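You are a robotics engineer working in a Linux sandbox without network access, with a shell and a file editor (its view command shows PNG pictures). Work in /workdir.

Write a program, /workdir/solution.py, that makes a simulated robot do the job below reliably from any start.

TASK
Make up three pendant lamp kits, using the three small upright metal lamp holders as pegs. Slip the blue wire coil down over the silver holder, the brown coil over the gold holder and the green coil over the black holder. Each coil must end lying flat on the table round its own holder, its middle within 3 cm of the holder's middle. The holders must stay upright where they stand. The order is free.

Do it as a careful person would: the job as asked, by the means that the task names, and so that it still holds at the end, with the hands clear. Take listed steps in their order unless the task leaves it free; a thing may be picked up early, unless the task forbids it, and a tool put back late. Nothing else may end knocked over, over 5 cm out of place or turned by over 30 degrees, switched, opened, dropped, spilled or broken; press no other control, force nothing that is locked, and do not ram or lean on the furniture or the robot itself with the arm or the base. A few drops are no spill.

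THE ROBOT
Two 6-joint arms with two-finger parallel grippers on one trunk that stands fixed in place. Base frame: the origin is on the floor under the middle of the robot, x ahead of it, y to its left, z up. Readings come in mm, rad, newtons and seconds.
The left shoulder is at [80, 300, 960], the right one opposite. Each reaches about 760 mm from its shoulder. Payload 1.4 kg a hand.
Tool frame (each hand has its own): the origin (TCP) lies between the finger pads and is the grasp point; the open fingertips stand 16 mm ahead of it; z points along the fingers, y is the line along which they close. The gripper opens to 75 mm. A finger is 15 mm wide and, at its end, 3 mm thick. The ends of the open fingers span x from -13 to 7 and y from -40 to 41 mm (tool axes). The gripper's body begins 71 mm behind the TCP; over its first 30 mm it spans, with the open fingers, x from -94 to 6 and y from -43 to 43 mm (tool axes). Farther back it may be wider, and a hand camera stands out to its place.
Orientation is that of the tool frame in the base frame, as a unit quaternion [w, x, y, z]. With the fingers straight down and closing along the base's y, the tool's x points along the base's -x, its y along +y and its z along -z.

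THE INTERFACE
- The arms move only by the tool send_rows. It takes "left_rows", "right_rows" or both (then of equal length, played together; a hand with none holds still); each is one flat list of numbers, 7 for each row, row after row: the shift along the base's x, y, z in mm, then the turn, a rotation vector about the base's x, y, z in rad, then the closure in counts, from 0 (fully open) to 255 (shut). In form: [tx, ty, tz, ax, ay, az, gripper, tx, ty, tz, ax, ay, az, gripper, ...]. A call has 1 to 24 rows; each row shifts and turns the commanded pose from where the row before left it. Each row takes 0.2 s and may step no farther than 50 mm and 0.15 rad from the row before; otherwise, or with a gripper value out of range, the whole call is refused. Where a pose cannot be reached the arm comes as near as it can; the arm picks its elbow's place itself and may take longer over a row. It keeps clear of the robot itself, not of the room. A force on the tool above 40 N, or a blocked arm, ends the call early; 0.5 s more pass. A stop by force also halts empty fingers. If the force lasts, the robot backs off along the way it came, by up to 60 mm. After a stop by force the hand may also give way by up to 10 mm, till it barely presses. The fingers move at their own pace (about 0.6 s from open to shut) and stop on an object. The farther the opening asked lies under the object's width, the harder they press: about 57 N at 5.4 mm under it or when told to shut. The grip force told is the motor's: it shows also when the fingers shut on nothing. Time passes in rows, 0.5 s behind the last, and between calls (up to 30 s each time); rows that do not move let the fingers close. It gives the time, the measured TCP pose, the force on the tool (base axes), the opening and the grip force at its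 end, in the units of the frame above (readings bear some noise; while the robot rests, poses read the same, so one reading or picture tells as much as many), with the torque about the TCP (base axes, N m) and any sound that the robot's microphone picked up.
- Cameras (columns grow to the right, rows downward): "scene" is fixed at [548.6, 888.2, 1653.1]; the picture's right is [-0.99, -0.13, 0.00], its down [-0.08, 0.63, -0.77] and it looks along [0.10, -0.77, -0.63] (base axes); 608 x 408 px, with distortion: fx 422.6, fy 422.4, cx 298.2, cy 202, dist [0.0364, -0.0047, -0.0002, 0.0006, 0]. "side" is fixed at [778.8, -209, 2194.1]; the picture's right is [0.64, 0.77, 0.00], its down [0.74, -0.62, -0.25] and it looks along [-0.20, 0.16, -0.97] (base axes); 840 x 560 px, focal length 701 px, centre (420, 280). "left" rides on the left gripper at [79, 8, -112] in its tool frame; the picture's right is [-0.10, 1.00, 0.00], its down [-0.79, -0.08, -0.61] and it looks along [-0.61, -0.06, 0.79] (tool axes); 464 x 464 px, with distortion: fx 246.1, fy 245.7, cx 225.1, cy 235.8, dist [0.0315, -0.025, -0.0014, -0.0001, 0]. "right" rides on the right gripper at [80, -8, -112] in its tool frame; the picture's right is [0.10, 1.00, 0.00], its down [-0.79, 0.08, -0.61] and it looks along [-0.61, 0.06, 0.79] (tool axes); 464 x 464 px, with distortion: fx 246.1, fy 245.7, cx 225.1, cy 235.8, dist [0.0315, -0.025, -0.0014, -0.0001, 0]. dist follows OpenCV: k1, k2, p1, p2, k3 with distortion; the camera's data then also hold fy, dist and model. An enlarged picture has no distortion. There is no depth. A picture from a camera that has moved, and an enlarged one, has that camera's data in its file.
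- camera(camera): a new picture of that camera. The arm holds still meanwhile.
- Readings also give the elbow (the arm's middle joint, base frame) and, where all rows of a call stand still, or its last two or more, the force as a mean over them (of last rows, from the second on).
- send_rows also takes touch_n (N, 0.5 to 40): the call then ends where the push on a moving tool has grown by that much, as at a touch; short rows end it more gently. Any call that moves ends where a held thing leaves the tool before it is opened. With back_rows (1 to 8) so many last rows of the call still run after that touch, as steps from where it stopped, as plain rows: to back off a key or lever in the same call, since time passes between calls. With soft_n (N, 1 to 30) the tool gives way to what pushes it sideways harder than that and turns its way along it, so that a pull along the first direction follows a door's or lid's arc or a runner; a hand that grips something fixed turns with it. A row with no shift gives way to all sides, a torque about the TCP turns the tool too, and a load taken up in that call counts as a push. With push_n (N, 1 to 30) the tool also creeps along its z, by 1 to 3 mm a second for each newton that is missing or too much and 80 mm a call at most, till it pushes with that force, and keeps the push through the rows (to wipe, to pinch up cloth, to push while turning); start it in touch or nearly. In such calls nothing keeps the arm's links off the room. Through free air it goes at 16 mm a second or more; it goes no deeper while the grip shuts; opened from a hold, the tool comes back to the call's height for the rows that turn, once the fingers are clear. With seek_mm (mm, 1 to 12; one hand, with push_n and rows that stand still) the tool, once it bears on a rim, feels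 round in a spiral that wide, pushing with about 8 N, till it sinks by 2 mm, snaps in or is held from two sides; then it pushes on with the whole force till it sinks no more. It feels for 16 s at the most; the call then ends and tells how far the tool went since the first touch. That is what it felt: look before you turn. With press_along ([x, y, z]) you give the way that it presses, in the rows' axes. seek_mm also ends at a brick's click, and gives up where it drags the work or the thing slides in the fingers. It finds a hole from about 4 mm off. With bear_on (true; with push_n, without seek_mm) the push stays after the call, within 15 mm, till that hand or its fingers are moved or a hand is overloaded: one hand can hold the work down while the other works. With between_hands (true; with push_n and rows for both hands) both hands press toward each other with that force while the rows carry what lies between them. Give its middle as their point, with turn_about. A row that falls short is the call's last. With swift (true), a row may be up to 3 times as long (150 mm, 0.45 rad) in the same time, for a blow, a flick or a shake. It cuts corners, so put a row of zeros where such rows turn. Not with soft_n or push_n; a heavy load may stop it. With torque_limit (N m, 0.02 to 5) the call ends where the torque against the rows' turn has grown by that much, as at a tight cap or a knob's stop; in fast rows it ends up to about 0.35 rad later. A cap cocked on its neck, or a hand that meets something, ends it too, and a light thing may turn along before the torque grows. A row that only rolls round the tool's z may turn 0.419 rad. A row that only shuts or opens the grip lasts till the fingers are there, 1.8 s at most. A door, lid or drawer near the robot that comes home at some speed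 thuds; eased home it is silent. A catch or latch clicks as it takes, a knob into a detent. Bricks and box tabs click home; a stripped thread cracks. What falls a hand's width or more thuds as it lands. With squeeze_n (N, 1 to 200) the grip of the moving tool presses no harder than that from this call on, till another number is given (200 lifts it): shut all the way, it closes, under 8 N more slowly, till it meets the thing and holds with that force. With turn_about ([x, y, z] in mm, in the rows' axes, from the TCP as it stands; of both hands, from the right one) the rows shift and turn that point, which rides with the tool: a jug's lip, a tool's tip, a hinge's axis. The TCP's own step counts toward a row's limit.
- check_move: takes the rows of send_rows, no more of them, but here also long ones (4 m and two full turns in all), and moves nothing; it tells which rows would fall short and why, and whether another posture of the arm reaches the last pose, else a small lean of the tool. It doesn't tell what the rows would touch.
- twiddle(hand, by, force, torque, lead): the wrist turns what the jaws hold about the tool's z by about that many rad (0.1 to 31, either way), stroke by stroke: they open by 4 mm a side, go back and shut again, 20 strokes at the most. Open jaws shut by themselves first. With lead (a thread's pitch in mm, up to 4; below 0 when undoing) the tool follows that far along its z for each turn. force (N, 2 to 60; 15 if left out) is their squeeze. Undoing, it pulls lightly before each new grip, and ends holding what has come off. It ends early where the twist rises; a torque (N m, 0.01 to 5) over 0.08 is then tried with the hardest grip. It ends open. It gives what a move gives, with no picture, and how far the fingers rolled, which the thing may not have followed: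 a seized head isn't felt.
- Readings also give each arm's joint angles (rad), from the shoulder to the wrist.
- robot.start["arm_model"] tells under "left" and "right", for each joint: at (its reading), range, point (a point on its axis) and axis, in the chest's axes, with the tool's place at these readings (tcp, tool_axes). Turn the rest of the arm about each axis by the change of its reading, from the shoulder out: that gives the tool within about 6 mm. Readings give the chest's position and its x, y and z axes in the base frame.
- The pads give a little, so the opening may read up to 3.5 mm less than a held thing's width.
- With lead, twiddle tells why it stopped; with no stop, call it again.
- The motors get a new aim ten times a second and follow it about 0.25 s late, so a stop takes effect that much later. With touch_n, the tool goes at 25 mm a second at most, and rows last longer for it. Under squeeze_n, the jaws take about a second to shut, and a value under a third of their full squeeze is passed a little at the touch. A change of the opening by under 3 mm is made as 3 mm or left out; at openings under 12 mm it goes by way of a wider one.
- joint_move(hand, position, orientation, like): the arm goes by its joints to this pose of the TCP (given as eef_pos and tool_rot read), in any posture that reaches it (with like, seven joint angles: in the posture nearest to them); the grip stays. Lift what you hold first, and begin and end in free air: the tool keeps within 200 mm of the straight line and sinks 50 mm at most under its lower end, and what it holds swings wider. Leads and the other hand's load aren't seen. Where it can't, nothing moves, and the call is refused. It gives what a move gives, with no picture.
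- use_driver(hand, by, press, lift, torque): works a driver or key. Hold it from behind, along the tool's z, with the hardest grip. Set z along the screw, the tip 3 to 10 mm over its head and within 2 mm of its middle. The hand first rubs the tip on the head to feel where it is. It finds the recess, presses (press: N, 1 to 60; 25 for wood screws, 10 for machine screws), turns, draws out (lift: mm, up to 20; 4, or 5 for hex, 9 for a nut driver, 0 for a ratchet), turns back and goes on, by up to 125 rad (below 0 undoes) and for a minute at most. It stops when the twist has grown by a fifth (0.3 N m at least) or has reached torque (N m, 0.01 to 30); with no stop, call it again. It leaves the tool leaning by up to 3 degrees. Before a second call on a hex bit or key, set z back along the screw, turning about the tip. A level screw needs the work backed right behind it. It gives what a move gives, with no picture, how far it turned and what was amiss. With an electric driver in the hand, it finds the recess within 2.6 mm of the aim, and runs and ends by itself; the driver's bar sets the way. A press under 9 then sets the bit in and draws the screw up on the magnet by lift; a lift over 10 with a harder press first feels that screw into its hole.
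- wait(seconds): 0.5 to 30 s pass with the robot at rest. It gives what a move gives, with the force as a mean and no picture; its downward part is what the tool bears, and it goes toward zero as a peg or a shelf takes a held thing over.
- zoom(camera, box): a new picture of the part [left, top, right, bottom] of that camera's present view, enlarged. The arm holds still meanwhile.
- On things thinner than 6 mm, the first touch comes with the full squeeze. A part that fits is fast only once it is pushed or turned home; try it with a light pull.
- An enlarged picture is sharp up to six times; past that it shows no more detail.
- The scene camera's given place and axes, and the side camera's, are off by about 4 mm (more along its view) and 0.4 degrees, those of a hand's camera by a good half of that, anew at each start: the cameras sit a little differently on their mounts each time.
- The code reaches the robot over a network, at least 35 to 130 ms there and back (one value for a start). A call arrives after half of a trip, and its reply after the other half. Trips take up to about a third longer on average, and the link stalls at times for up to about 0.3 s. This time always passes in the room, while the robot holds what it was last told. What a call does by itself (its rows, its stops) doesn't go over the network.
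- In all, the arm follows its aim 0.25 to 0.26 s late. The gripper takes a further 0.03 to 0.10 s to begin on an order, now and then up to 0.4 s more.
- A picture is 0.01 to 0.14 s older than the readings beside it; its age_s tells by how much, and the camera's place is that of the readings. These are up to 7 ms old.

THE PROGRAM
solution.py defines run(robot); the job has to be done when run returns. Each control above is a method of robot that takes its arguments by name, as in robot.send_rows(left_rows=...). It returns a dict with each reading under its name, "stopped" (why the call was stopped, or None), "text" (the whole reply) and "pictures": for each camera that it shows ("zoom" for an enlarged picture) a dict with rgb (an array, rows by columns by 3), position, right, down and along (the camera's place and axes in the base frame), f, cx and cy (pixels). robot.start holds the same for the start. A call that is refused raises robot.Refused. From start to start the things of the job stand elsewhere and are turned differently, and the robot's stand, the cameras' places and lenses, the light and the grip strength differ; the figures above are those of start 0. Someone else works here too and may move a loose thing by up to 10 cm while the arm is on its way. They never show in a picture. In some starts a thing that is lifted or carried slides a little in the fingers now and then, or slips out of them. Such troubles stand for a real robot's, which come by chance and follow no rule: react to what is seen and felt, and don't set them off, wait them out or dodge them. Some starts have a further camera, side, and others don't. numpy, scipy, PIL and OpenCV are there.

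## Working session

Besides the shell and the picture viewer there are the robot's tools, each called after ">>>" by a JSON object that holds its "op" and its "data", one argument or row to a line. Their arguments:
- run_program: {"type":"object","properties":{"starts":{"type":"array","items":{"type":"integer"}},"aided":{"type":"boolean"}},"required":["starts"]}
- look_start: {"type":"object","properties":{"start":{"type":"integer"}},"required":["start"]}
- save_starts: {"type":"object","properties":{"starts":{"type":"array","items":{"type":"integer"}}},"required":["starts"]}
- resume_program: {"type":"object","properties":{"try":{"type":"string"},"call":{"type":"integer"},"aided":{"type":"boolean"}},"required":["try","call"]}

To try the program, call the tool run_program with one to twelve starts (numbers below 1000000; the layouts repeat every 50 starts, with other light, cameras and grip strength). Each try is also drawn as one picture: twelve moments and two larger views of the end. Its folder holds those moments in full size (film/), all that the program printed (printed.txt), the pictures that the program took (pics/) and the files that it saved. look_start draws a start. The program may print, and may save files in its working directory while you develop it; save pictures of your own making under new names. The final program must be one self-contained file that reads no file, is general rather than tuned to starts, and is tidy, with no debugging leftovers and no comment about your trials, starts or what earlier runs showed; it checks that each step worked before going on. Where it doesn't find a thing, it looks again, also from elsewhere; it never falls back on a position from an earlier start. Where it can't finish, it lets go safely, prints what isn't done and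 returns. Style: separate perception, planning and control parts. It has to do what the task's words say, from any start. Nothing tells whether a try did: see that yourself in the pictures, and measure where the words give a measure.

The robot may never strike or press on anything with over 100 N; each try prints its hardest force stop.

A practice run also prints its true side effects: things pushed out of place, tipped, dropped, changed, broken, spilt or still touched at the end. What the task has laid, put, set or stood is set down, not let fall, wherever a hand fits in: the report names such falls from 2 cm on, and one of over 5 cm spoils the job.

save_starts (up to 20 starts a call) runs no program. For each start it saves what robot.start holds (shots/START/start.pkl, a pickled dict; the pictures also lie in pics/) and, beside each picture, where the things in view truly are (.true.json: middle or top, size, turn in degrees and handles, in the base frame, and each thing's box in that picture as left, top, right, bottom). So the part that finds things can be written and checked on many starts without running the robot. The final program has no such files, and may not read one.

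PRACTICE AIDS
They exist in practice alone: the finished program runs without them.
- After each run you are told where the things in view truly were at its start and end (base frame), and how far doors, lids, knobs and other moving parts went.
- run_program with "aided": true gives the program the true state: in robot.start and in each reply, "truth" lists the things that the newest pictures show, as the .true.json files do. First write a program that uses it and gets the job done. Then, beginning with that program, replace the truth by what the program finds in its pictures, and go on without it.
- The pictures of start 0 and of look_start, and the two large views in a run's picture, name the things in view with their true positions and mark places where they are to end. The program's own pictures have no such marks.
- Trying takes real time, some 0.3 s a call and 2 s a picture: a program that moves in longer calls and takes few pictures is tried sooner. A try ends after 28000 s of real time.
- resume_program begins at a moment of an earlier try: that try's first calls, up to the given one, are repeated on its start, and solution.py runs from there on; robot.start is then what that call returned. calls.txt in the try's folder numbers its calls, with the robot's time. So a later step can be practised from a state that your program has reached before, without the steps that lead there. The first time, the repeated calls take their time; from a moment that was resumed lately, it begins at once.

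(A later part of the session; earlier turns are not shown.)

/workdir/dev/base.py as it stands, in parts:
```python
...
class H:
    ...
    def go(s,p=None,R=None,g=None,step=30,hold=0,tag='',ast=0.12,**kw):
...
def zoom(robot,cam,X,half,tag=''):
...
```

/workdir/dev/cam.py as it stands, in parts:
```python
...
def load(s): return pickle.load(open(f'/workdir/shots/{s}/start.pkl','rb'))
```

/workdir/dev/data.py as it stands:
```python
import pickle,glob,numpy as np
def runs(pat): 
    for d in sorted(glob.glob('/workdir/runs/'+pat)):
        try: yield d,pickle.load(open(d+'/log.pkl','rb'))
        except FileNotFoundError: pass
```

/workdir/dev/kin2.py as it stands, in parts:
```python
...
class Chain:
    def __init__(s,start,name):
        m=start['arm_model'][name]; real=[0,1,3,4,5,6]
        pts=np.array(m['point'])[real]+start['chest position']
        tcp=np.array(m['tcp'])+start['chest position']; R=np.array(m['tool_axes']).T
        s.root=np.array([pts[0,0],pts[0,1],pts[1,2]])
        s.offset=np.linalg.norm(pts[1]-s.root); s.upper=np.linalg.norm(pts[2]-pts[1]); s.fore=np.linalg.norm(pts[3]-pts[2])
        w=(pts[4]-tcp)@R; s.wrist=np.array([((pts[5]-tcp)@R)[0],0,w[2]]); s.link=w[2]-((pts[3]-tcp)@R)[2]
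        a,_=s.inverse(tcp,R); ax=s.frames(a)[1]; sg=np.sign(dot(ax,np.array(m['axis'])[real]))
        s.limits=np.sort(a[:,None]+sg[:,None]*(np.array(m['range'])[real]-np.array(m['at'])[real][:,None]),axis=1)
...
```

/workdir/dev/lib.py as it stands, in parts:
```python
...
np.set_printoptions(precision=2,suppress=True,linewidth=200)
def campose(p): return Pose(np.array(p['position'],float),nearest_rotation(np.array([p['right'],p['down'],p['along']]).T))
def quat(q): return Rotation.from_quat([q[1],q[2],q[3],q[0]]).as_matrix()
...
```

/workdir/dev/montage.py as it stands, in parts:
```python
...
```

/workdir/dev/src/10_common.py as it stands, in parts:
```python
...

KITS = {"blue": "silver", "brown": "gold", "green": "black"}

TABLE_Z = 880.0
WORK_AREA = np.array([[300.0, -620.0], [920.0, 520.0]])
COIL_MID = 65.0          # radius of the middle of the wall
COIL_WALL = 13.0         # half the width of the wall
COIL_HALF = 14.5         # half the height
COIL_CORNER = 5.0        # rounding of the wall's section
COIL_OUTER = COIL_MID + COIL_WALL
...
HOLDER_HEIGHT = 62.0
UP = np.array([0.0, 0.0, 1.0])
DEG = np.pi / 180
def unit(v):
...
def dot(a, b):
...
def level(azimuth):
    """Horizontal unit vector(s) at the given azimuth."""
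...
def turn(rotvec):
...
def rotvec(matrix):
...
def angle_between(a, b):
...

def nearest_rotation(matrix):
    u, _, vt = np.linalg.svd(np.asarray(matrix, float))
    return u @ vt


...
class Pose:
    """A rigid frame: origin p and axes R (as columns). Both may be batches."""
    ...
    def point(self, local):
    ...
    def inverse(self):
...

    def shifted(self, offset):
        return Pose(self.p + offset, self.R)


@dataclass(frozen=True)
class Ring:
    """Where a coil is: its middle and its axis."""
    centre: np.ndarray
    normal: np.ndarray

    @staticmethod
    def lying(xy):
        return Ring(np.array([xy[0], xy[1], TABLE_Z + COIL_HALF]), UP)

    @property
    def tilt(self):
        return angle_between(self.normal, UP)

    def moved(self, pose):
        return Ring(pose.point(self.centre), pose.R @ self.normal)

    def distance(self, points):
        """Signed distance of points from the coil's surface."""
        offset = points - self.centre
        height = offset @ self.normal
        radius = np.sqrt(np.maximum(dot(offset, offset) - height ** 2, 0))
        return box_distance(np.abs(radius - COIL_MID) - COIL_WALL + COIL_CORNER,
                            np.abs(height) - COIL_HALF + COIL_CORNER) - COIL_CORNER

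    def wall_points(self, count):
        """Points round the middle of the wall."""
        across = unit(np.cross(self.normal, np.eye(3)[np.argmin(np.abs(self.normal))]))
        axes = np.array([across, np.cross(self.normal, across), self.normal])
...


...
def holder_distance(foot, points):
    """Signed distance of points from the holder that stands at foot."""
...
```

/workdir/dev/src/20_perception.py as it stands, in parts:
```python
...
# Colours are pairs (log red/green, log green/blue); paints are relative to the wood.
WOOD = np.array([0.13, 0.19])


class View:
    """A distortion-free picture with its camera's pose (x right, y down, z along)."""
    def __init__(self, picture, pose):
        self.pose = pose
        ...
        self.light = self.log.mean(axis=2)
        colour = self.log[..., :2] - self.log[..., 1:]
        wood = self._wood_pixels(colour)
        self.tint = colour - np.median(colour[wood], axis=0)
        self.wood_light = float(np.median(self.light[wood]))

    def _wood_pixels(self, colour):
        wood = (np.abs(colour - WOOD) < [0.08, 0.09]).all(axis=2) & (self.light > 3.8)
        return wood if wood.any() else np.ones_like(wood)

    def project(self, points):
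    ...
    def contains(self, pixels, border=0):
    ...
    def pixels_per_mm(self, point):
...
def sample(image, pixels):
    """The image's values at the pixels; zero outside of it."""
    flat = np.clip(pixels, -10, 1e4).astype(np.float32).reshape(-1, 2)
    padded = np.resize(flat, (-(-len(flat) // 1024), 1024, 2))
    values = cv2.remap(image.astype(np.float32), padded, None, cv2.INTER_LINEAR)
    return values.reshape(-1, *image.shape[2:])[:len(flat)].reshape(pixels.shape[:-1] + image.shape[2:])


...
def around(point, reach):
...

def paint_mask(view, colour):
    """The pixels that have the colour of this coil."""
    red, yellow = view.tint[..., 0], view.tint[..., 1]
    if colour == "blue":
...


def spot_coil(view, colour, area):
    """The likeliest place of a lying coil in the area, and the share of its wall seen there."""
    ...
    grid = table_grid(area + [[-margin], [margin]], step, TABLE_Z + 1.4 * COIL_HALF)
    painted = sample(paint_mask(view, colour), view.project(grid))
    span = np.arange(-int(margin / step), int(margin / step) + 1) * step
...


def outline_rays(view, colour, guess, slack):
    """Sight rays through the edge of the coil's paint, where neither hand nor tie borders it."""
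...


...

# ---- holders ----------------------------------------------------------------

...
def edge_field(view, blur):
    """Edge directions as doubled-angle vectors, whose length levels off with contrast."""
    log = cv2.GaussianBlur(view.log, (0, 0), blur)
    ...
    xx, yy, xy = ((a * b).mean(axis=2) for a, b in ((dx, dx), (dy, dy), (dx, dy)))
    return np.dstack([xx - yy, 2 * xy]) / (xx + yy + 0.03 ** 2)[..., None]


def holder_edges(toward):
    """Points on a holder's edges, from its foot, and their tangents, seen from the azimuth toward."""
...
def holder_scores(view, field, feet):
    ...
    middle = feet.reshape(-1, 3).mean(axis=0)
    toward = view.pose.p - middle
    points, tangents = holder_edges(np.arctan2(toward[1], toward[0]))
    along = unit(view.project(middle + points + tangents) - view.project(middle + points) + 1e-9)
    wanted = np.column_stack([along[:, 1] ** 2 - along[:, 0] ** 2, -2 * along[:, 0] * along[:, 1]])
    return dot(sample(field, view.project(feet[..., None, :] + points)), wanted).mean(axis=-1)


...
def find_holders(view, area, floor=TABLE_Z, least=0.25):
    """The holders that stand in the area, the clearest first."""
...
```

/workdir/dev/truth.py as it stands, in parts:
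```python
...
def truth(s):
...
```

View /workdir/dev/v.png

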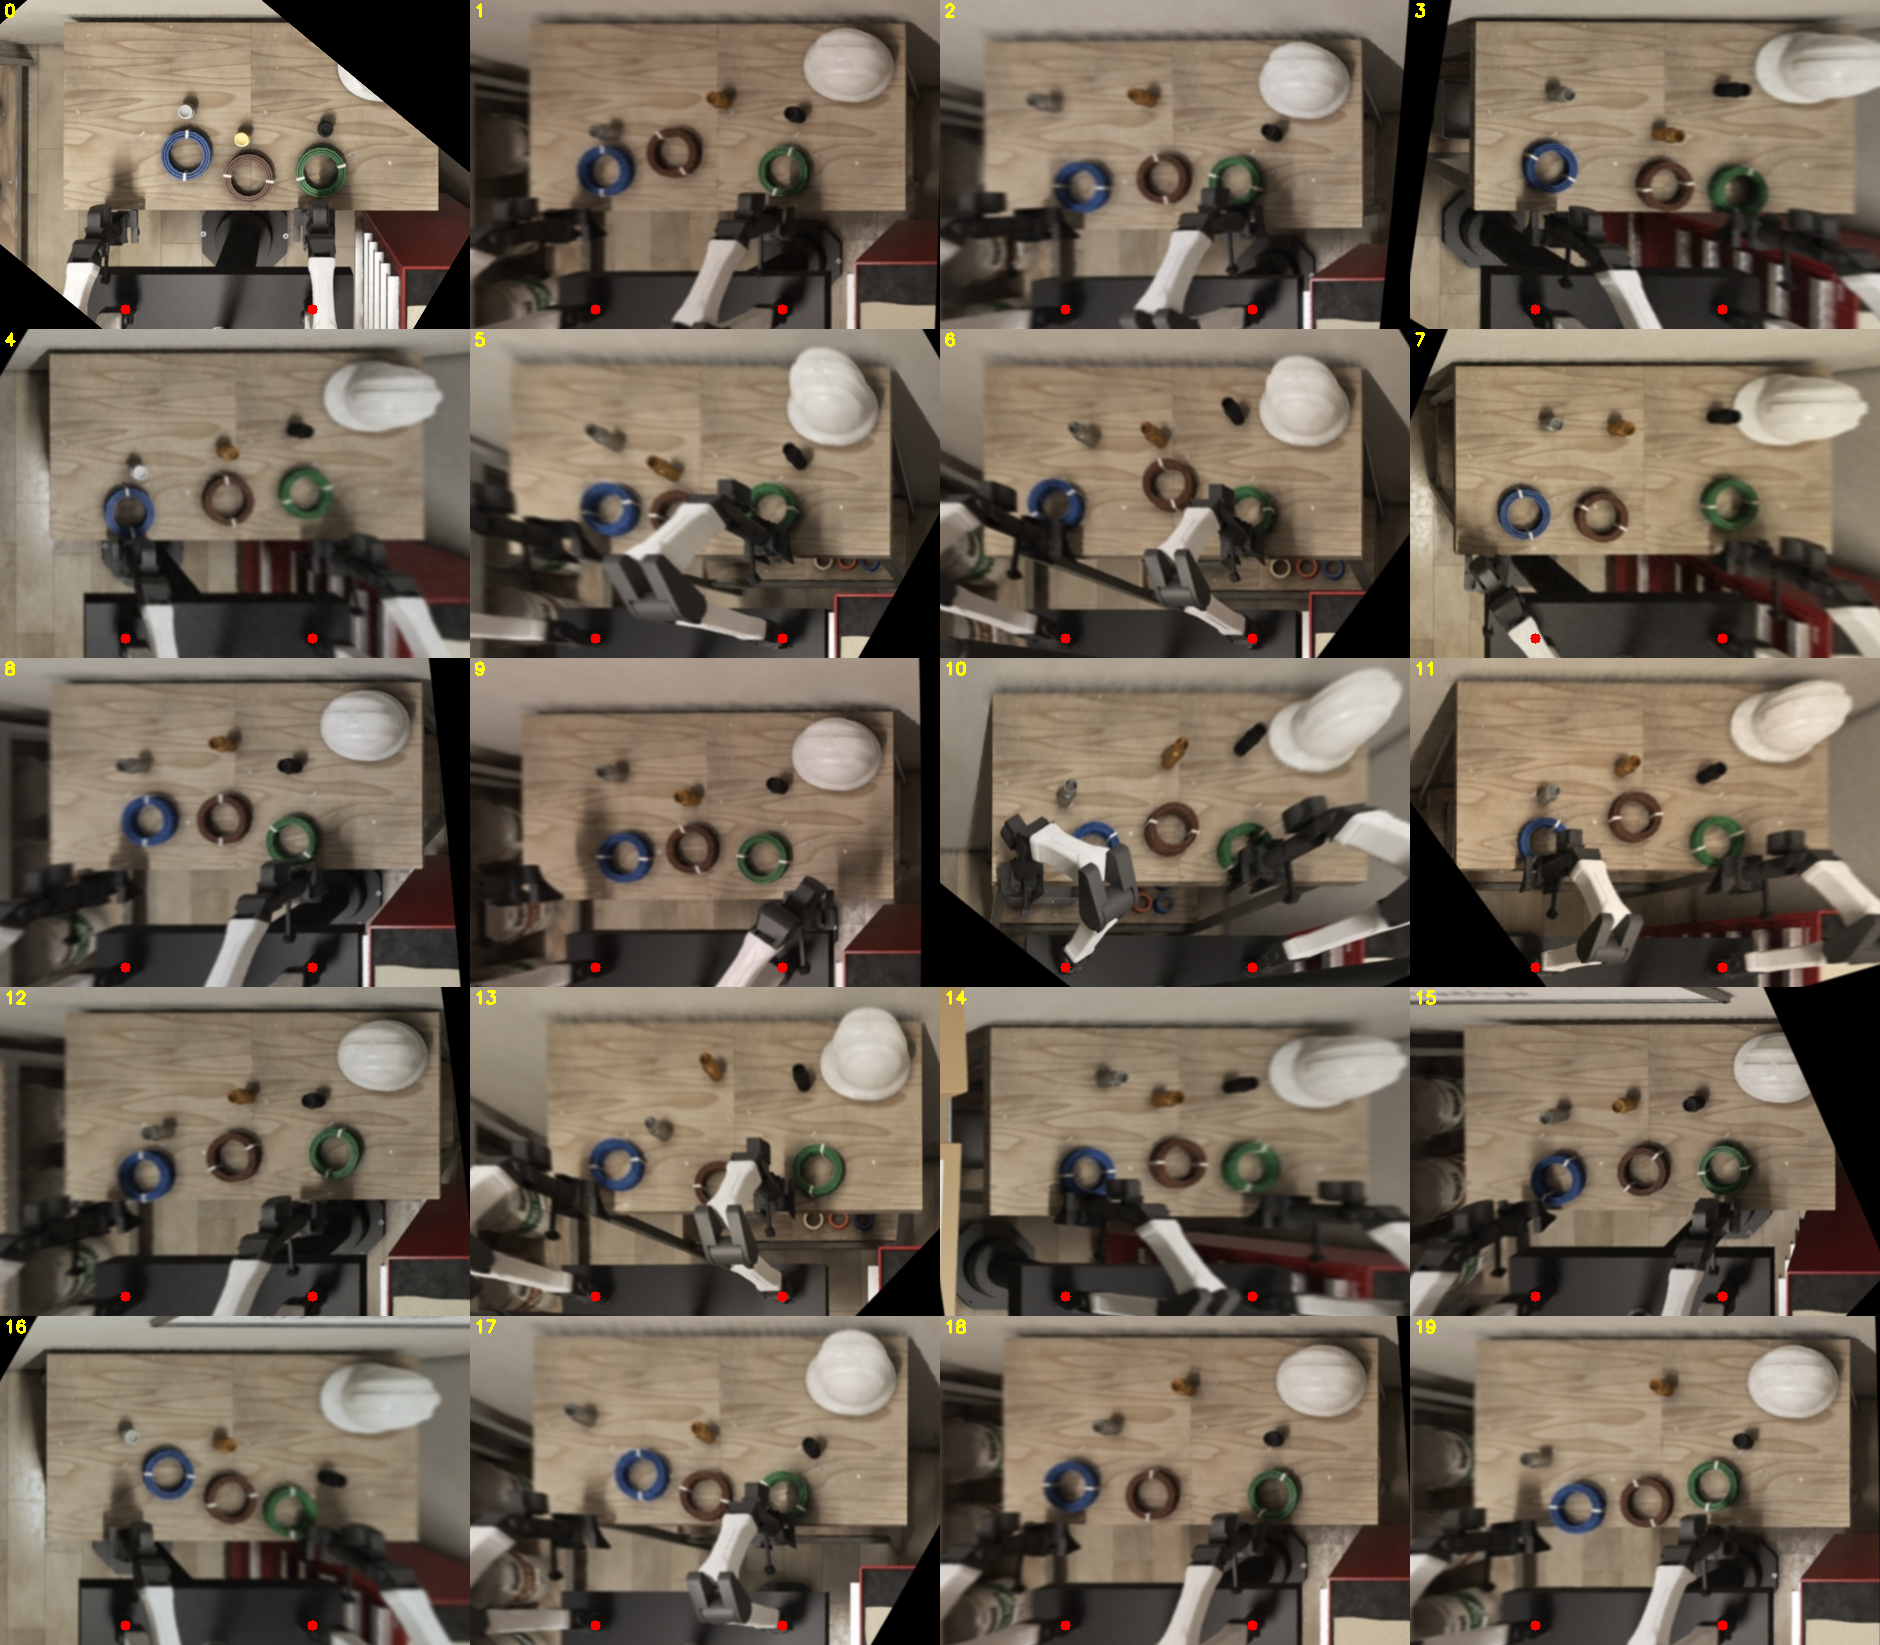

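```bash
cd /workdir/dev; python3 - <<'E'
s=open('src/10_common.py').read()
s=s.replace('''def nearest_rotation(matrix):
    u, _, vt = np.linalg.svd(np.asarray(matrix, float))
    return u @ vt
''','''def ground_distance(a, b):
    return float(np.linalg.norm(a[:2] - b[:2]))


def azimuth_of(v):
    return np.arctan2(v[..., 1], v[..., 0])


def wrap(angle):
    return (angle + np.pi) % (2 * np.pi) - np.pi
''')
s=s.replace('''    def shifted(self, offset):
        return Pose(self.p + offset, self.R)
''','''    def shifted(self, offset):
        return Pose(self.p + offset, self.R)

    @staticmethod
    def from_axes(p, x, y):
        p, x, y = np.broadcast_arrays(p, x, y)
        return Pose(p, np.stack([x, y, np.cross(x, y)], -1))

    @staticmethod
    def stack(poses):
        return Pose(np.array([pose.p for pose in poses]), np.array([pose.R for pose in poses]))


def interpolate(waypoints, step, turn_step):
    """Poses along straight legs through the waypoints, without the first one."""
    poses = []
    for a, b in zip(waypoints, waypoints[1:]):
        shift, swing = b.p - a.p, rotvec(b.R @ a.R.T)
        count = int(max(np.linalg.norm(shift) / step, np.linalg.norm(swing) / turn_step)) + 1
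        poses += [Pose(a.p + shift * k / count, turn(swing * k / count) @ a.R) for k in range(1, count + 1)]
    return poses
''')
s=s.replace('''    def moved(self, pose):
''','''    @property
    def height(self):
        """How far its lowest point is above the table."""
        drop = ((COIL_OUTER - COIL_CORNER) * np.sin(self.tilt)
                + (COIL_HALF - COIL_CORNER) * abs(np.cos(self.tilt)) + COIL_CORNER)
        return self.centre[2] - drop - TABLE_Z

    def at_height(self, height):
        return Ring(self.centre + (height - self.height) * UP, self.normal)

    def motion_to(self, other):
        """The least rigid motion that lays this ring on the other."""
        axis = np.cross(self.normal, other.normal) + 1e-12
        R = turn(unit(axis) * angle_between(self.normal, other.normal))
        return Pose(other.centre - R @ self.centre, R)

    def moved(self, pose):
''')
s=s.rstrip('\n')+'''


class World:
    """What is known of the table: each coil's ring and the foot of its holder, by the coil's colour."""

    def __init__(self):
        self.coils = {}
        self.holders = {}

    def knows(self, colour):
        return colour in self.coils and colour in self.holders

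    def is_seated(self, colour):
        return (self.knows(colour) and self.coils[colour].tilt == 0
                and ground_distance(self.coils[colour].centre, self.holders[colour]) < TOLERANCE)

    def clearance(self, points, but_coil=None, but_holder=None):
        """Distance of the points from the nearest coil or holder."""
        distances = [ring.distance(points) for colour, ring in self.coils.items() if colour != but_coil]
        distances += [holder_distance(foot, points) for colour, foot in self.holders.items() if colour != but_holder]
        return np.min([np.full(points.shape[:-1], np.inf), *distances], axis=0)
'''
s=s.replace('''KITS = {"blue": "silver", "brown": "gold", "green": "black"}
''','''KITS = {"blue": "silver", "brown": "gold", "green": "black"}
TOLERANCE = 30.0         # how far a coil's middle may end from its holder's
''')
open('src/10_common.py','w').write(s)

s=open('src/20_perception.py').read()
a=s.index('def outline_rays'); b=s.index('# ---- holders')
s=s[:a]+'''class Outline:
    """Sight rays through the edge of a coil's paint in one view, where the dark hand doesn't border it."""

    def __init__(self, view, colour, near, slack=35.0):
        groove = int(np.clip(3 * view.pixels_per_mm(near.centre), 1, 7)) | 1
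        mask = cv2.morphologyEx(view.paint[colour].astype(np.uint8), cv2.MORPH_CLOSE,
                                cv2.getStructuringElement(cv2.MORPH_ELLIPSE, (groove, groove)))
        soft = cv2.GaussianBlur(mask.astype(np.float32), (0, 0), 1.5)
        rows, columns = np.nonzero(mask > cv2.erode(mask, cv2.getStructuringElement(cv2.MORPH_CROSS, (3, 3))))
        slope_down, slope_right = np.gradient(soft)
        outward = -unit(np.column_stack([slope_right[rows, columns], slope_down[rows, columns]]) + 1e-9)
        pixels = np.column_stack([columns, rows]) + 0.5 * outward
        beyond = pixels + 3 * outward
        keep = (view.contains(beyond, 6) & (sample(soft, beyond) < 0.15)
                & (sample(soft, pixels - 2 * outward) > 0.7) & (sample(view.light, beyond) > view.wood_light - 1.3))
        self.origin = view.pose.p
        self.rays = view.rays(pixels[keep])
        self.rays = self.rays[self.misses(near) < slack]
        self.rays = self.rays[::len(self.rays) // 250 + 1]

    def misses(self, ring):
        """By how much each ray misses the coil; negative where it passes through."""
        depths = (self.rays @ (ring.centre - self.origin))[:, None] + np.linspace(-84, 84, 57)
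        return ring.distance(self.origin + self.rays[:, None] * np.maximum(depths, 0)[..., None]).min(axis=1)

    def grazed_sectors(self, ring, sectors=24):
        """Which sectors of the coil's circumference the outline touches."""
        grazing = self.rays[np.abs(self.misses(ring)) < 2.0]
        apart = np.linalg.norm(np.cross(grazing[:, None], ring.wall_points(sectors) - self.origin), axis=2)
        return np.bincount(apart.argmin(axis=1), minlength=sectors) >= 2


@dataclass(frozen=True)
class CoilFit:
    ring: Ring
    support: float      # share of the coil's circumference at which its outline was found
    misfit: float       # what is left unexplained; comparable between fits to the same outlines


def fit_coil(outlines, guess, height_spread, tilt_spread):
    """Fit the coil's solid to its outlines. The spreads say how far it may rise and tilt from the guess."""
    outlines = [outline for outline in outlines if len(outline.rays) >= 25]
    if not outlines:
        return CoilFit(guess, 0.0, np.inf)
    axes = unit(guess.wall_points(4)[:2] - guess.centre)

    def ring_at(x):
        return Ring(guess.centre + x[:3], unit(guess.normal + x[3:5] @ axes / COIL_MID))

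    def residuals(x, softness):
        ring, swellings = ring_at(x), x[5:]
        parts = [x[:3] / 40, x[3:5] / COIL_MID / tilt_spread, swellings / 0.6,
                 [(ring.height - guess.height) / height_spread]]
        for outline, swelling in zip(outlines, swellings):
            misses = outline.misses(ring) - swelling
            robust = misses / np.hypot(1, misses / np.where(misses < 0, softness, 2 * softness))
            parts.append(robust * np.sqrt(40 / max(len(misses), 125)))
        return np.concatenate(parts)

    def jacobian(x, softness):
        here = residuals(x, softness)
        return np.column_stack([(residuals(x + step, softness) - here) / 0.1 for step in 0.1 * np.eye(len(x))])

    x = np.zeros(5 + len(outlines))
    for softness in (10.0, 3.0, 1.2):
        result = least_squares(residuals, x, jacobian, args=(softness,), method="lm", max_nfev=20, xtol=1e-3)
        x = result.x
    ring = ring_at(x)
    support = np.any([outline.grazed_sectors(ring) for outline in outlines], axis=0).mean()
    return CoilFit(ring, float(support), result.cost)


def fit_resting_coil(views, colour, area, height_spread=1.0, tilt_spread=0.1 * DEG):
    """Find a coil that lies flat or leans on something. The spreads allow for doubt about the cameras' poses."""
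    flat, seen = max((spot_coil(view, colour, area) for view in views), key=lambda spot: spot[1], default=(None, 0))
    if seen < 0.12:
        return CoilFit(flat, 0.0, np.inf)
    outlines = [Outline(view, colour, flat, slack=60.0) for view in views]
    lying = fit_coil(outlines, flat, height_spread, tilt_spread)
    tilted = [Ring(flat.centre, turn(20 * DEG * level(way)) @ UP).at_height(0) for way in np.arange(4) * np.pi / 2]
    leaning = min((fit_coil(outlines, guess, height_spread, 20 * DEG) for guess in tilted), key=lambda fit: fit.misfit)
    if leaning.ring.tilt > LEAST_LEAN + tilt_spread and leaning.misfit < lying.misfit - 4:
        return leaning
    return lying


'''+s[b:]
s=s.replace('''WOOD = np.array([0.13, 0.19])
''','''WOOD = np.array([0.13, 0.19])

LEAST_LEAN = 6 * DEG     # a coil that rests on anything but the table leans more than this
''')
s=s.replace('''        self.wood_light = float(np.median(self.light[wood]))
''','''        self.wood_light = float(np.median(self.light[wood]))
        self.paint = {colour: paint_mask(self.tint, colour) for colour in KITS}
''')
s=s.replace('''        colour = self.log[..., :2] - self.log[..., 1:]
        wood = self._wood_pixels(colour)
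        self.tint = colour - np.median(colour[wood], axis=0)''','''        hue = self.log[..., :2] - self.log[..., 1:]
        wood = self._wood_pixels(hue)
        self.tint = hue - np.median(hue[wood], axis=0)''').replace('''    def _wood_pixels(self, colour):
        wood = (np.abs(colour - WOOD)''','''    def _wood_pixels(self, hue):
        wood = (np.abs(hue - WOOD)''')
s=s.replace('def paint_mask(view, colour):','def paint_mask(tint, colour):').replace('red, yellow = view.tint[..., 0], view.tint[..., 1]','red, yellow = tint[..., 0], tint[..., 1]').replace('sample(paint_mask(view, colour), view.project(grid))','sample(view.paint[colour], view.project(grid))')
s=s.replace('''    padded = np.resize(flat, (-(-len(flat) // 1024), 1024, 2))''','''    padded = np.resize(flat, (len(flat) // 1024 + 1, 1024, 2))''')
s=s.replace('''    """Edge directions as doubled-angle vectors, whose length levels off with contrast."""''','''    """Per pixel: the edge's direction as a doubled-angle vector, and whether the coils leave it in view."""''')
s=s.replace('''    return np.dstack([xx - yy, 2 * xy]) / (xx + yy + 0.03 ** 2)[..., None]
''','''    strength = xx + yy + 0.03 ** 2
    coils = ndimage.binary_opening(np.any(list(view.paint.values()), axis=0), np.ones((4, 4)))
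    in_view = ~ndimage.binary_dilation(coils, iterations=3)
    return np.dstack([(xx - yy) / strength * in_view, 2 * xy / strength * in_view, in_view]).astype(np.float32)
''')
s=s.replace('''    toward = view.pose.p - middle
    points, tangents = holder_edges(np.arctan2(toward[1], toward[0]))
''','''    points, tangents = holder_edges(azimuth_of(view.pose.p - middle))
''')
s=s.replace('''    return dot(sample(field, view.project(feet[..., None, :] + points)), wanted).mean(axis=-1)
''','''    found = sample(field, view.project(feet[..., None, :] + points))
    return dot(found[..., :2], wanted).sum(axis=-1) / np.maximum(found[..., 2].sum(axis=-1), 0.75 * len(points))
''')
s=s.replace("image.astype(np.float32), padded","np.asarray(image, np.float32), padded")
s=s.rstrip('\n')+'''


def refind_holder(view, world, colour):
    """This kit's holder, where it stood or moved nearby; None if it can't be seen."""
    last = world.holders[colour]
    others = [foot for other, foot in world.holders.items() if other != colour]
    for fit in find_holders(view, around(last, 125.0)):
        if any(ground_distance(fit.foot, foot) < 40 for foot in others):
            continue
        if fit.score > SURE_HOLDER and (fit.finish == KITS[colour] or ground_distance(fit.foot, last) < 25):
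            return fit
    return None


def mean_foot(fits):
    return np.average([fit.foot for fit in fits], axis=0, weights=[fit.score ** 2 for fit in fits])


# ---- cameras ----------------------------------------------------------------

def picture_pose(picture):
    u, _, vt = np.linalg.svd(np.array([picture["right"], picture["down"], picture["along"]], float).T)
    return Pose(np.array(picture["position"], float), u @ vt)


class FixedCamera:
    """A camera in the room, used through enlarged pictures."""

    def __init__(self, robot, name):
        self.robot, self.name = robot, name
        picture = robot.start["pictures"][name]
        self.overview = View(picture, picture_pose(picture))
        self.pose = self.overview.pose

    def close_up(self, area, top=110.0):
        """A view of this area of the table up to that height; None if it lies outside the picture."""
        corners = np.array([[x, y, TABLE_Z + z] for x in area[:, 0] for y in area[:, 1] for z in (0, top)])
        pixels = np.clip(self.overview.project(corners), 0, self.overview.size)
        low, high = pixels.min(axis=0), pixels.max(axis=0)
        if (high - low).min() < 20:
            return None
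        reply = self.robot.zoom(camera=self.name, box=[int(edge) for edge in (*low, *high)])
        return View(reply["pictures"]["zoom"], self.pose)


def reconcile(cameras, sightings):
    """Adjust the cameras' poses till they agree on the things, given as {thing: point} for each camera."""
    shared = [thing for thing in sightings[0] if all(thing in seen for seen in sightings)]
    shared = [thing for thing in shared if np.ptp([seen[thing] for seen in sightings], axis=0).max() < 70]
    if len(cameras) < 2 or not shared:
        return
    spreads = np.array([5.0] * 3 + [0.4 * DEG] * 3)

    def poses_at(x):
        return [Pose(camera.pose.p + change[:3], turn(change[3:]) @ camera.pose.R)
                for camera, change in zip(cameras, x.reshape(-1, 6) * spreads)]

    def residuals(x):
        places = []
        for camera, pose, seen in zip(cameras, poses_at(x), sightings):
            points = np.array([seen[thing] for thing in shared])
            rays = (pose @ camera.pose.inverse()).points(points) - pose.p
            places.append(pose.p[:2] + rays[:, :2] * (points[:, 2:] - pose.p[2]) / rays[:, 2:])
        apart = np.diff(places, axis=0).ravel() / 1.5
        return np.concatenate([x, apart / (1 + apart ** 2 / 4) ** 0.25])

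    for camera, pose in zip(cameras, poses_at(least_squares(residuals, np.zeros(6 * len(cameras))).x)):
        camera.pose = pose
'''
s=s.replace('''LEAST_LEAN = 6 * DEG     # a coil that rests on anything but the table leans more than this
''','''LEAST_LEAN = 6 * DEG     # a coil that rests on anything but the table leans more than this
SURE_COIL = 0.4          # support from which a coil's fit counts as a measurement
SURE_HOLDER = 0.5        # score from which a holder counts as seen
''')
open('src/20_perception.py','w').write(s)
s=open('lib.py').read()
s=s.replace("def campose(p): return Pose(np.array(p['position'],float),nearest_rotation(np.array([p['right'],p['down'],p['along']]).T))","campose=picture_pose")
open('lib.py','w').write(s)
E
cat > src/30_planning.py <<'E'


# =============================================================================
# Planning
# =============================================================================
# A "frame" rides on a coil: its origin is the foot, the lower outer edge under the grip; x points to
# the coil's middle and z along its axis. Its heading is the azimuth of x, its tilt the rise of x.

OPEN_GAP = 58.0          # finger gaps: to straddle the wall, holding it, and to leave it
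HELD_GAP = 24.0
LEAVE_GAP = 46.0
GRIP_HEIGHT = 15.0       # of the TCP over the coil's underside: the fingertips just meet the table
CARRY_HEIGHT = 26.0      # of the coil's foot over the table
IMPOSSIBLE = 1000.0      # a cost from here on rules a move out

COIL_IN_FRAME = Ring(np.array([COIL_OUTER, 0.0, COIL_HALF]), UP)
COIL_SURFACE = np.concatenate([
    COIL_IN_FRAME.centre + radius * level(np.arange(20) * np.pi / 10) + (COIL_CORNER - COIL_HALF) * UP
    for radius in (COIL_MID - COIL_WALL + COIL_CORNER, COIL_OUTER - COIL_CORNER)])


# ---- the arm ----------------------------------------------------------------

class Chain:
    """An arm's kinematics: a yaw joint, three pitch joints, a sideways swing and a roll."""

    def __init__(self, start, name):
        model, moving = start["arm_model"][name], [0, 1, 3, 4, 5, 6]
        chest = np.array(start["chest position"])
        pivots = np.array(model["point"])[moving] + chest
        tool = Pose(np.array(model["tcp"]) + chest, np.array(model["tool_axes"]).T)
        in_tool = tool.inverse().points(pivots)
        self.root = np.array([*pivots[0, :2], pivots[1, 2]])
        self.offset = np.linalg.norm(pivots[1] - self.root)
        self.upper, self.fore = np.linalg.norm(np.diff(pivots[1:4], axis=0), axis=1)
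        self.wrist = np.array([in_tool[5, 0], 0.0, in_tool[4, 2]])
        self.link = in_tool[4, 2] - in_tool[3, 2]
        angles = self.solve(tool)[0]
        signs = np.sign(dot(self.place(angles)[2], np.array(model["axis"])[moving]))
        travel = np.array(model["range"])[moving].T - np.array(model["at"])[moving]
        self.lowest, self.highest = np.sort(angles + signs * travel, axis=0)
        self.lowest[2] = max(self.lowest[2], 0.1)

    def solve(self, tool):
        """The joint angles for the tool's pose(s), and how much farther the arm could stretch."""
        wrist, x, z = tool.point(self.wrist) - self.root, tool.R[..., 0], tool.R[..., 2]
        yaw = azimuth_of(wrist)
        ahead = level(yaw)
        pitch = np.arctan2(-z[..., 2], dot(z, ahead))
        swing = np.arcsin(np.clip(dot(z, np.cross(UP, ahead)), -1, 1))
        out = dot(wrist, ahead) - self.offset - self.link * np.cos(pitch)
        rise = wrist[..., 2] + self.link * np.sin(pitch)
        span = np.hypot(out, rise)
        bend = np.arccos(np.clip((span ** 2 - self.upper ** 2 - self.fore ** 2) / (2 * self.upper * self.fore), -1, 1))
        shoulder = np.arctan2(-rise, out) - np.arctan2(self.fore * np.sin(bend), self.upper + self.fore * np.cos(bend))
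        under = -ahead * np.sin(pitch)[..., None] - UP * np.cos(pitch)[..., None]
        roll = np.arctan2(dot(np.cross(under, x), z), dot(under, x))
        angles = np.stack([yaw, shoulder, bend, pitch - shoulder - bend, swing, roll], -1)
        return angles, self.upper + self.fore - span

    def place(self, angles):
        """The tool's pose at these angles, and a point on each joint's axis and its direction."""
        ahead, left = level(angles[0]), level(angles[0] + np.pi / 2)
        pitches = np.cumsum([0, *angles[1:4], np.pi / 2])
        ways = np.outer(np.cos(pitches), ahead) - np.outer(np.sin(pitches), UP)
        lengths = np.array([[self.offset], [self.upper], [self.fore], [self.link], [0.0]])
        pivots = np.vstack([self.root, self.root + np.cumsum(lengths * ways, axis=0)])
        z = ways[3] * np.cos(angles[4]) + left * np.sin(angles[4])
        x = turn(z * angles[5]) @ ways[4]
        at_wrist = Pose.from_axes(pivots[5], x, np.cross(z, x))
        tool = Pose(at_wrist.point(-self.wrist), at_wrist.R)
        return tool, pivots, np.array([UP, left, left, left, -ways[4], z])


class Arm:
    """An arm's chain, and how its tool truly lies against what the motors read."""

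    def __init__(self, start, name):
        self.name = name
        self.chain = Chain(start, name)
        self.shift, self.skew = np.zeros(3), np.eye(3)

    def truly(self, read):
        return Pose(read.p + self.shift, self.skew @ read.R)

    def as_read(self, tool):
        return Pose(tool.p - self.shift, self.skew.T @ tool.R)

    def calibrate(self, read, tool):
        self.shift, self.skew = tool.p - read.p, tool.R @ read.R.T

    def angles(self, tool):
        return self.chain.solve(self.as_read(tool))[0]

    def bearing(self, point):
        return azimuth_of(point - self.chain.root)

    def raised_pose(self, bearing, radius, height, lean=0.0):
        """The hand over the table at this bearing and distance from the shoulder, leaning outward."""
        p = self.chain.root * [1, 1, 0] + radius * level(bearing) + (TABLE_Z + height) * UP
        return Pose.from_axes(p, -level(bearing) * np.cos(lean) - UP * np.sin(lean), level(bearing + np.pi / 2))

    def rest_pose(self):
        return self.raised_pose(np.sign(self.chain.root[1]) * 25 * DEG, 200.0, 130.0)

    def strain(self, tools):
        """The cost of coming near the end of the reach or of a joint's travel."""
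        angles, slack = self.chain.solve(self.as_read(tools))
        travel = np.minimum(angles - self.chain.lowest, self.chain.highest - angles)
        return shortfall(slack, 35.0, 3.0) + shortfall(travel.min(axis=-1), 14 * DEG, 4 * DEG)


# ---- costs ------------------------------------------------------------------

def shortfall(value, ample, least):
    """0 where the value is ample, 1 at the least that will do, impossible below that."""
    lack = np.clip((ample - value) / (ample - least), 0, 3)
    return lack ** 2 + IMPOSSIBLE * (lack > 1)


def gripper_points(gap):
    """Points on the gripper's surface, in tool axes: the fingers' ends, and all behind them."""
    def fingers(backs):
        return [(x, side * (gap / 2 + 3 + 22 * back), 16 - 80 * back)
                for back in backs for side in (-1, 1) for x in (7, -3 - 38 * back, -13 - 77 * back)]

    body = [(x, y, z) for x in (6, -27, -60, -94) for y in (-43, 0, 43) for z in (-71, -101)]
    motor = [(-44 + x, y, z) for x, y, _ in 32 * level(np.arange(6) * np.pi / 3) for z in (-135, -170)]
    stalk = [(x, y, -122) for x in (25, 50) for y in (-12, 12)]
    camera = [(x, y, z) for x in (74, 100) for y in (-20, 20) for z in (-108, -134)]
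    return np.array(fingers((0, 0.25))), np.array(fingers((0.5, 0.75, 1)) + body + motor + stalk + camera)


def hand_cost(arm, tools, gap, world, colour=None):
    """The cost of the tool's poses; the fingers may touch the coil of that colour."""
    ends, rest = (tools.points(points) for points in gripper_points(gap))
    room = np.minimum(world.clearance(ends, colour).min(axis=-1), world.clearance(rest, colour).min(axis=-1))
    headroom = rest[..., 2].min(axis=-1) - TABLE_Z
    return arm.strain(tools) + 2 * shortfall(room, 25.0, 2.0) + shortfall(headroom, 25.0, 3.0)


def coil_cost(frames, world, colour):
    """The cost of the held coil's nearness to other things."""
    room = world.clearance(frames.points(COIL_SURFACE), colour).min(axis=-1) - COIL_CORNER
    return 2 * shortfall(room, 22.0, 1.0)


def held_cost(arm, frames, grip, world, colour):
    return hand_cost(arm, frames @ grip, HELD_GAP, world, colour) + coil_cost(frames, world, colour)


def grid(*values):
    """Every combination of the values, as flat arrays."""
    return [axis.ravel() for axis in np.meshgrid(*values, indexing="ij")]


# ---- frames and grips -------------------------------------------------------

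def frame_on(ring, way):
    """The frame on this ring whose x axis is nearest to the given way(s)."""
    x = unit(way - dot(way, ring.normal)[..., None] * ring.normal)
    return Pose.from_axes(ring.centre - COIL_OUTER * x - COIL_HALF * ring.normal, x, np.cross(ring.normal, x))


def frame_at(foot, heading, tilt):
    x = level(heading) * np.cos(tilt)[..., None] + UP * np.sin(tilt)[..., None]
    return Pose.from_axes(foot, x, level(heading + np.pi / 2))


def grip_pose(side, lean):
    """The tool in the frame: its fingers straddle the wall and lean along it."""
    y, z = np.array([side, 0.0, 0.0]), np.array([0.0, -side * np.sin(lean), -np.cos(lean)])
    return Pose.from_axes(np.array([COIL_WALL, 0.0, GRIP_HEIGHT]), np.cross(y, z), y)


def grip_of(hold):
    """The tool in the frame of a coil that lies like this in the tool's axes."""
    return frame_on(hold, hold.centre).inverse()


def withdrawn(tools):
    """Where the hand comes from before it grips, and goes to after it lets go."""
    return tools.shifted(40 * UP - 40 * tools.R[..., 2])


# ---- setting a coil down ----------------------------------------------------

@dataclass(frozen=True)
class Hook:
    """How the coil goes over its holder. Each field may be a batch."""
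    heading: np.ndarray
    tilt: np.ndarray
    depth: np.ndarray        # from the coil's foot to the holder's middle

    def __getitem__(self, index):
        return Hook(self.heading[index], self.tilt[index], self.depth[index])

    def frame(self, holder, height, short=0.0):
        foot = holder - (self.depth + short)[..., None] * level(self.heading) + height * UP
        return frame_at(foot, self.heading, self.tilt)

    def before(self, holder):
        return self.frame(holder, CARRY_HEIGHT + 4, 45.0)

    def over(self, holder):
        return self.frame(holder, CARRY_HEIGHT)

    def down(self, holder):
        return self.frame(holder, 0.0)


def hook_costs(arm, hooks, grip, world, colour):
    holder = world.holders[colour]
    lying = frame_at(hooks.down(holder).p, hooks.heading, 0 * hooks.tilt)
    room = world.clearance(lying.points(COIL_SURFACE), colour, colour).min(axis=-1) - COIL_CORNER
    opened = hooks.down(holder) @ grip
    costs = [hand_cost(arm, hooks.before(holder) @ grip, HELD_GAP, world, colour),
             hand_cost(arm, hooks.over(holder) @ grip, HELD_GAP, world, colour),
             hand_cost(arm, opened, LEAVE_GAP, world, colour),
             hand_cost(arm, withdrawn(opened), LEAVE_GAP, world, colour)]
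    steepness = ((hooks.tilt - 30 * DEG) / (15 * DEG)) ** 2
    return np.max(costs, axis=0) + 2 * shortfall(room, 20.0, 1.0) + steepness + ((hooks.depth - 74) / 12) ** 2


def rank_hooks(arm, grip, world, colour):
    """All ways to hook the coil over its holder with this grip, and their costs."""
    sideways, tilts, depths = grid(np.arange(-64, 65, 8) * DEG, np.arange(32, 61, 4) * DEG, (74.0, 84.0))
    hooks = Hook(arm.bearing(world.holders[colour]) + sideways, tilts, depths)
    return hooks, hook_costs(arm, hooks, grip, world, colour) + 0.3 * (sideways / (45 * DEG)) ** 2


@dataclass(frozen=True)
class Carry:
    cost: float
    hook: Hook
    frames: list             # waypoints up to just before the holder


def plan_route(arm, start, hook, grip, world, colour):
    """The lowest clear way for the held coil from its present frame to the hook."""
    goal, heading = hook.before(world.holders[colour]), azimuth_of(start.R[:, 0])
    tilt = np.arcsin(start.R[2, 0])
    routes = []
    for height, back, first_tilt in zip(*grid((CARRY_HEIGHT + 4, 55.0, 90.0), (0.0, 35.0), (tilt, hook.tilt))):
        foot = np.array([*start.p[:2], TABLE_Z + height]) - back * level(heading)
        frames = [frame_at(foot, heading, first_tilt), goal.shifted((foot[2] - goal.p[2]) * UP), goal]
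        path = Pose.stack(interpolate([start, *frames], 20.0, 10 * DEG)[1:])
        cost = held_cost(arm, path, grip, world, colour).max()
        routes.append(Carry(cost + (height - CARRY_HEIGHT) / 50 + back / 150 + abs(first_tilt - tilt) / 4, hook, frames))
    return min(routes, key=lambda route: route.cost)


def turning_cost(a, b):
    return 0.4 * (wrap(a - b) / (60 * DEG)) ** 2


def plan_carry(arm, start, grip, world, colour):
    """The best way to bring the held coil from its present frame to its holder."""
    hooks, costs = rank_hooks(arm, grip, world, colour)
    costs = costs + turning_cost(hooks.heading, azimuth_of(start.R[:, 0]))
    carries = []
    for k in np.argsort(costs)[:5]:
        route = plan_route(arm, start, hooks[k], grip, world, colour)
        carries.append(replace(route, cost=route.cost + costs[k]))
    return min(carries, key=lambda carry: carry.cost)


# ---- picking a coil up ------------------------------------------------------

@dataclass(frozen=True)
class Pick:
    cost: float
    arm: Arm
    colour: str
    heading: float
    grip: Pose

    def tool(self, ring):
        return frame_on(ring, level(self.heading)) @ self.grip


def lifted(frames):
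    return frames.shifted(CARRY_HEIGHT * UP)


def pick_costs(arm, headings, grip, world, colour):
    frames = frame_on(world.coils[colour], level(headings))
    tools = frames @ grip
    poses = (tools, lifted(tools), withdrawn(tools))
    return np.max([hand_cost(arm, pose, OPEN_GAP, world, colour) for pose in poses], axis=0)


def plan_pick(arms, world, colour):
    """The best arm and grip for this coil, judged by the whole way to its holder."""
    ring, picks = world.coils[colour], []
    for arm in arms:
        headings = arm.bearing(ring.centre) + np.arange(-120, 121, 10) * DEG
        for side, lean in zip(*grid((-1, 1), np.arange(0, 50, 8) * DEG)):
            grip = grip_pose(side, lean)
            taking = pick_costs(arm, headings, grip, world, colour) + (lean / (30 * DEG)) ** 2
            if taking.min() >= IMPOSSIBLE:
                continue
            hooks, hooking = rank_hooks(arm, grip, world, colour)
            costs = taking[:, None] + hooking + turning_cost(headings[:, None], hooks.heading)
            i, k = np.unravel_index(np.argmin(costs), costs.shape)
            picks.append((Pick(costs[i, k], arm, colour, headings[i], grip), hooks[k]))
    routed = []
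    for pick, hook in sorted(picks, key=lambda option: option[0].cost)[:6]:
        start = lifted(frame_on(ring, level(pick.heading)))
        routed.append(replace(pick, cost=pick.cost + plan_route(pick.arm, start, hook, pick.grip, world, colour).cost))
    return min((pick for pick in routed if pick.cost < IMPOSSIBLE), key=lambda pick: pick.cost, default=None)


# ---- moving the empty hand --------------------------------------------------

def plan_transit(arm, start, goal, world):
    """Tool poses along even turns of the joints, by way of raised poses where the direct way is tight."""
    def path_through(waypoints):
        angles = [arm.angles(pose) for pose in waypoints]
        steps = [np.linspace(a, b, int(np.abs(b - a).max() / 0.08) + 2)[1:] for a, b in zip(angles, angles[1:])]
        return [arm.truly(arm.chain.place(step)[0]) for step in np.concatenate(steps)]

    def cost(path):
        points = Pose.stack(path).points(np.concatenate(gripper_points(OPEN_GAP)))
        room = np.minimum(world.clearance(points), points[..., 2] - TABLE_Z - HOLDER_HEIGHT / 2).min(axis=-1)
        return shortfall(room, 45.0, 0.0).sum() + 0.02 * len(path)

    near, far = (arm.raised_pose(arm.bearing(pose.p), 340.0, 190.0, 15 * DEG) for pose in (start, goal))
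    return min((path_through([start, *via, goal]) for via in ([], [near], [far], [near, far])), key=cost)
E
cat > src/40_control.py <<'E'


# =============================================================================
# Control
# =============================================================================

# How far each joint yields to the coil's weight, per mm of its lever.
YIELD = np.array([0.0, 4.7, 4.7, 25.0, 25.0, 25.0]) * DEG / 1000
MAX_TRIM = np.array([3.0, 3.0, 3.0, 6.0, 6.0, 8.0]) * DEG


class Setback(Exception):
    """A step didn't work out."""


class Hand:
    """Moves one arm's tool to true poses, making up for the give of its joints."""

    def __init__(self, robot, name):
        self.robot, self.name = robot, name
        self.arm = Arm(robot.start, name)
        self._take(robot.start)
        self.mount = self.read.inverse() @ picture_pose(robot.start["pictures"][name])
        self.command = self.read
        self.closure = 0
        self.trim = np.zeros(6)
        self.hold = None         # the held coil's ring in tool axes

    @property
    def pose(self):
        return self.arm.truly(self.read)

    @property
    def grips_wall(self):
        return abs(self.gap - HELD_GAP) < 11

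    def look(self):
        return View(self.robot.camera(camera=self.name)["pictures"][self.name], self.pose @ self.mount)

    def correct(self, motion):
        """Take in that the tool is off from where it was believed to be by this motion."""
        self.arm.calibrate(self.read, motion @ self.pose)

    def follow(self, tools, propped=0.0):
        """Go through the poses. Propped is the share of the coil's weight that its foot then bears."""
        commands = [self._command_for(tool, share)
                    for tool, share in zip(tools, np.broadcast_to(propped, len(tools)))]
        steps = (45.0, 0.14) if self.hold is None else (16.0, 0.06)
        poses = [self.command] + interpolate([self.command, *commands], *steps)
        self.command = poses[-1]
        self._send([[*(b.p - a.p), *rotvec(b.R @ a.R.T), self.closure] for a, b in zip(poses, poses[1:])])

    def glide(self, goal, step=12.0, propped=0.0):
        self.follow(interpolate([self.pose, goal], step, 4 * DEG), propped)

    def settle(self, goal, within=3.0):
        """Trim the command till the readings show the tool at the goal."""
        for _ in range(4):
            if np.linalg.norm(goal.p - self.pose.p) < within and np.linalg.norm(rotvec(goal.R @ self.pose.R.T)) < 2 * DEG:
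                return
            lag = self.arm.angles(goal) - self.arm.angles(self.pose)
            self.trim = np.clip(self.trim + 0.8 * lag, -MAX_TRIM, MAX_TRIM)
            self.follow([goal])

    def move(self, goal):
        self.glide(goal)
        self.settle(goal)

    def set_fingers(self, gaps, pause=1):
        """Bring the fingers to each of the gaps in turn, with so many rows of rest after each."""
        closures = [int(round(255 * (1 - gap / 75))) for gap in gaps]
        self.closure = closures[-1]
        self._send([[0.0] * 6 + [closure] for closure in closures for _ in range(1 + pause)])

    def _command_for(self, tool, propped):
        chain, angles = self.arm.chain, self.arm.angles(tool)
        if self.hold is not None:
            placed, pivots, axes = chain.place(angles)
            lever = placed.point(self.hold.centre) - pivots
            lever -= propped * (placed.point(grip_of(self.hold).inverse().p) - pivots)
            angles = angles - YIELD * dot(axes, np.cross(lever, -UP))
        return chain.place(np.clip(angles + self.trim, chain.lowest + DEG, chain.highest - DEG))[0]

    def _send(self, rows):
        for first in range(0, len(rows), 24):
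            flat = [float(value) for row in rows[first:first + 24] for value in row]
            reply = self.robot.send_rows(**{f"{self.name}_rows": flat})
            self._take(reply)
            if reply["stopped"]:
                self.command, self.trim = self.read, np.zeros(6)
                raise Setback(f"the {self.name} arm stopped: {reply['stopped']}")

    def _take(self, reply):
        w, x, y, z = reply[f"{self.name}_tool_rot"]
        self.read = Pose(np.array(reply[f"{self.name}_eef_pos"], float), Rotation.from_quat([x, y, z, w]).as_matrix())
        self.gap = reply[f"{self.name}_finger_gap"]
E
cat > t6.py <<'E'
from lib import *
from truth import truth
import json,os
# layouts from the detector on the saved overview pictures, for offline planning tests
lay={}
for s in range(20):
    st=pickle.load(open(f'../shots/{s}/start.pkl','rb')); co,ho,_=truth(s)
    H={}
    for n in('scene','side'):
        p=dict(st['pictures'][n]); k=3
        p['rgb']=cv2.resize(p['rgb'],None,fx=k,fy=k,interpolation=cv2.INTER_CUBIC); p['f']*=k; p['fy']=p.get('fy',p['f']/k)*k; p['cx']=p['cx']*k+1; p['cy']=p['cy']*k+1
        for f in find_holders(View(p,campose(p)),np.array([[500,-520],[870,420.]]),least=.15):
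            if f.finish not in H or f.score>H[f.finish].score: H[f.finish]=f
    hs={}
    for c,fin in KITS.items():
        f=H[fin].foot; m=[h for h in ho if ground_distance(np.array(h),f)<45]
        hs[c]=list(m[0][:2]) if m else list(np.round(f[:2]))
    lay[s]=dict(coils=dict(zip(KITS,[list(c[:2]) for c in co])),holders=hs)
    print(s,lay[s]['holders'],[round(H[f].score,2) for f in KITS.values()],[h[:2] for h in ho if list(h[:2]) not in hs.values()])
pickle.dump(lay,open('layouts.pkl','wb'))
E
python3 t6.py 2>&1 | sed 's/np.float64//g'
```

```text
0 {'blue': [698.0, 96.0], 'brown': [613.0, -76.0], 'green': [643.0, -334.0]} [0.72, 0.77, 0.87] []
1 {'blue': [627.0, 225.0], 'brown': [(736.0), (-128.0)], 'green': [681.0, -362.0]} [0.84, 0.85, 0.76] []
2 {'blue': [722.0, 321.0], 'brown': [(734.0), (22.0)], 'green': [626.0, -379.0]} [0.72, 0.78, 0.8] []
3 {'blue': [749.0, 253.0], 'brown': [627.0, -77.0], 'green': [(762.0), (-276.0)]} [0.59, 0.71, 0.82] []
4 {'blue': [610.0, 278.0], 'brown': [(666.0), (-0.0)], 'green': [733.0, -230.0]} [0.79, 0.79, 0.73] []
5 {'blue': [673.0, 212.0], 'brown': [580.0, 33.0], 'green': [620.0, -366.0]} [0.8, 0.85, 0.81] []
6 {'blue': [690.0, 205.0], 'brown': [(686.0), (-12.0)], 'green': [(764.0), (-252.0)]} [0.75, 0.8, 0.81] []
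7 {'blue': [(744.0), (260.0)], 'brown': [(731.0), (48.0)], 'green': [(768.0), (-267.0)]} [0.78, 0.73, 0.79] []
8 {'blue': [713.0, 242.0], 'brown': [(788.0), (-45.0)], 'green': [710.0, -246.0]} [0.81, 0.81, 0.8] []
9 {'blue': [678.0, 227.0], 'brown': [600.0, -11.0], 'green': [(638.0), (-296.0)]} [0.77, 0.77, 0.76] []
10 {'blue': [584.0, 319.0], 'brown': [(706.0), (-12.0)], 'green': [(758.0), (-258.0)]} [0.8, 0.83, 0.82] []
11 {'blue': [605.0, 270.0], 'brown': [(698.0), (14.0)], 'green': [676.0, -241.0]} [0.72, 0.76, 0.79] []
12 {'blue': [599.0, 168.0], 'brown': [(718.0), (-103.0)], 'green': [696.0, -315.0]} [0.82, 0.78, 0.83] []
13 {'blue': [571.0, 74.0], 'brown': [(769.0), (-86.0)], 'green': [727.0, -374.0]} [0.71, 0.69, 0.81] []
14 {'blue': [(758.0), (200.0)], 'brown': [(696.0), (28.0)], 'green': [741.0, -203.0]} [0.85, 0.78, 0.75] []
15 {'blue': [640.0, 227.0], 'brown': [(676.0), (6.0)], 'green': [679.0, -212.0]} [0.79, 0.79, 0.81] []
16 {'blue': [672.0, 295.0], 'brown': [(645.0), (2.0)], 'green': [538.0, -340.0]} [0.76, 0.82, 0.75] []
17 {'blue': [709.0, 317.0], 'brown': [656.0, -66.0], 'green': [609.0, -403.0]} [0.76, 0.8, 0.8] []
18 {'blue': [689.0, 139.0], 'brown': [(806.0), (-96.0)], 'green': [652.0, -379.0]} [0.76, 0.79, 0.78] []
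19 {'blue': [592.0, 270.0], 'brown': [(813.0), (-110.0)], 'green': [649.0, -372.0]} [0.73, 0.8, 0.81] []
```

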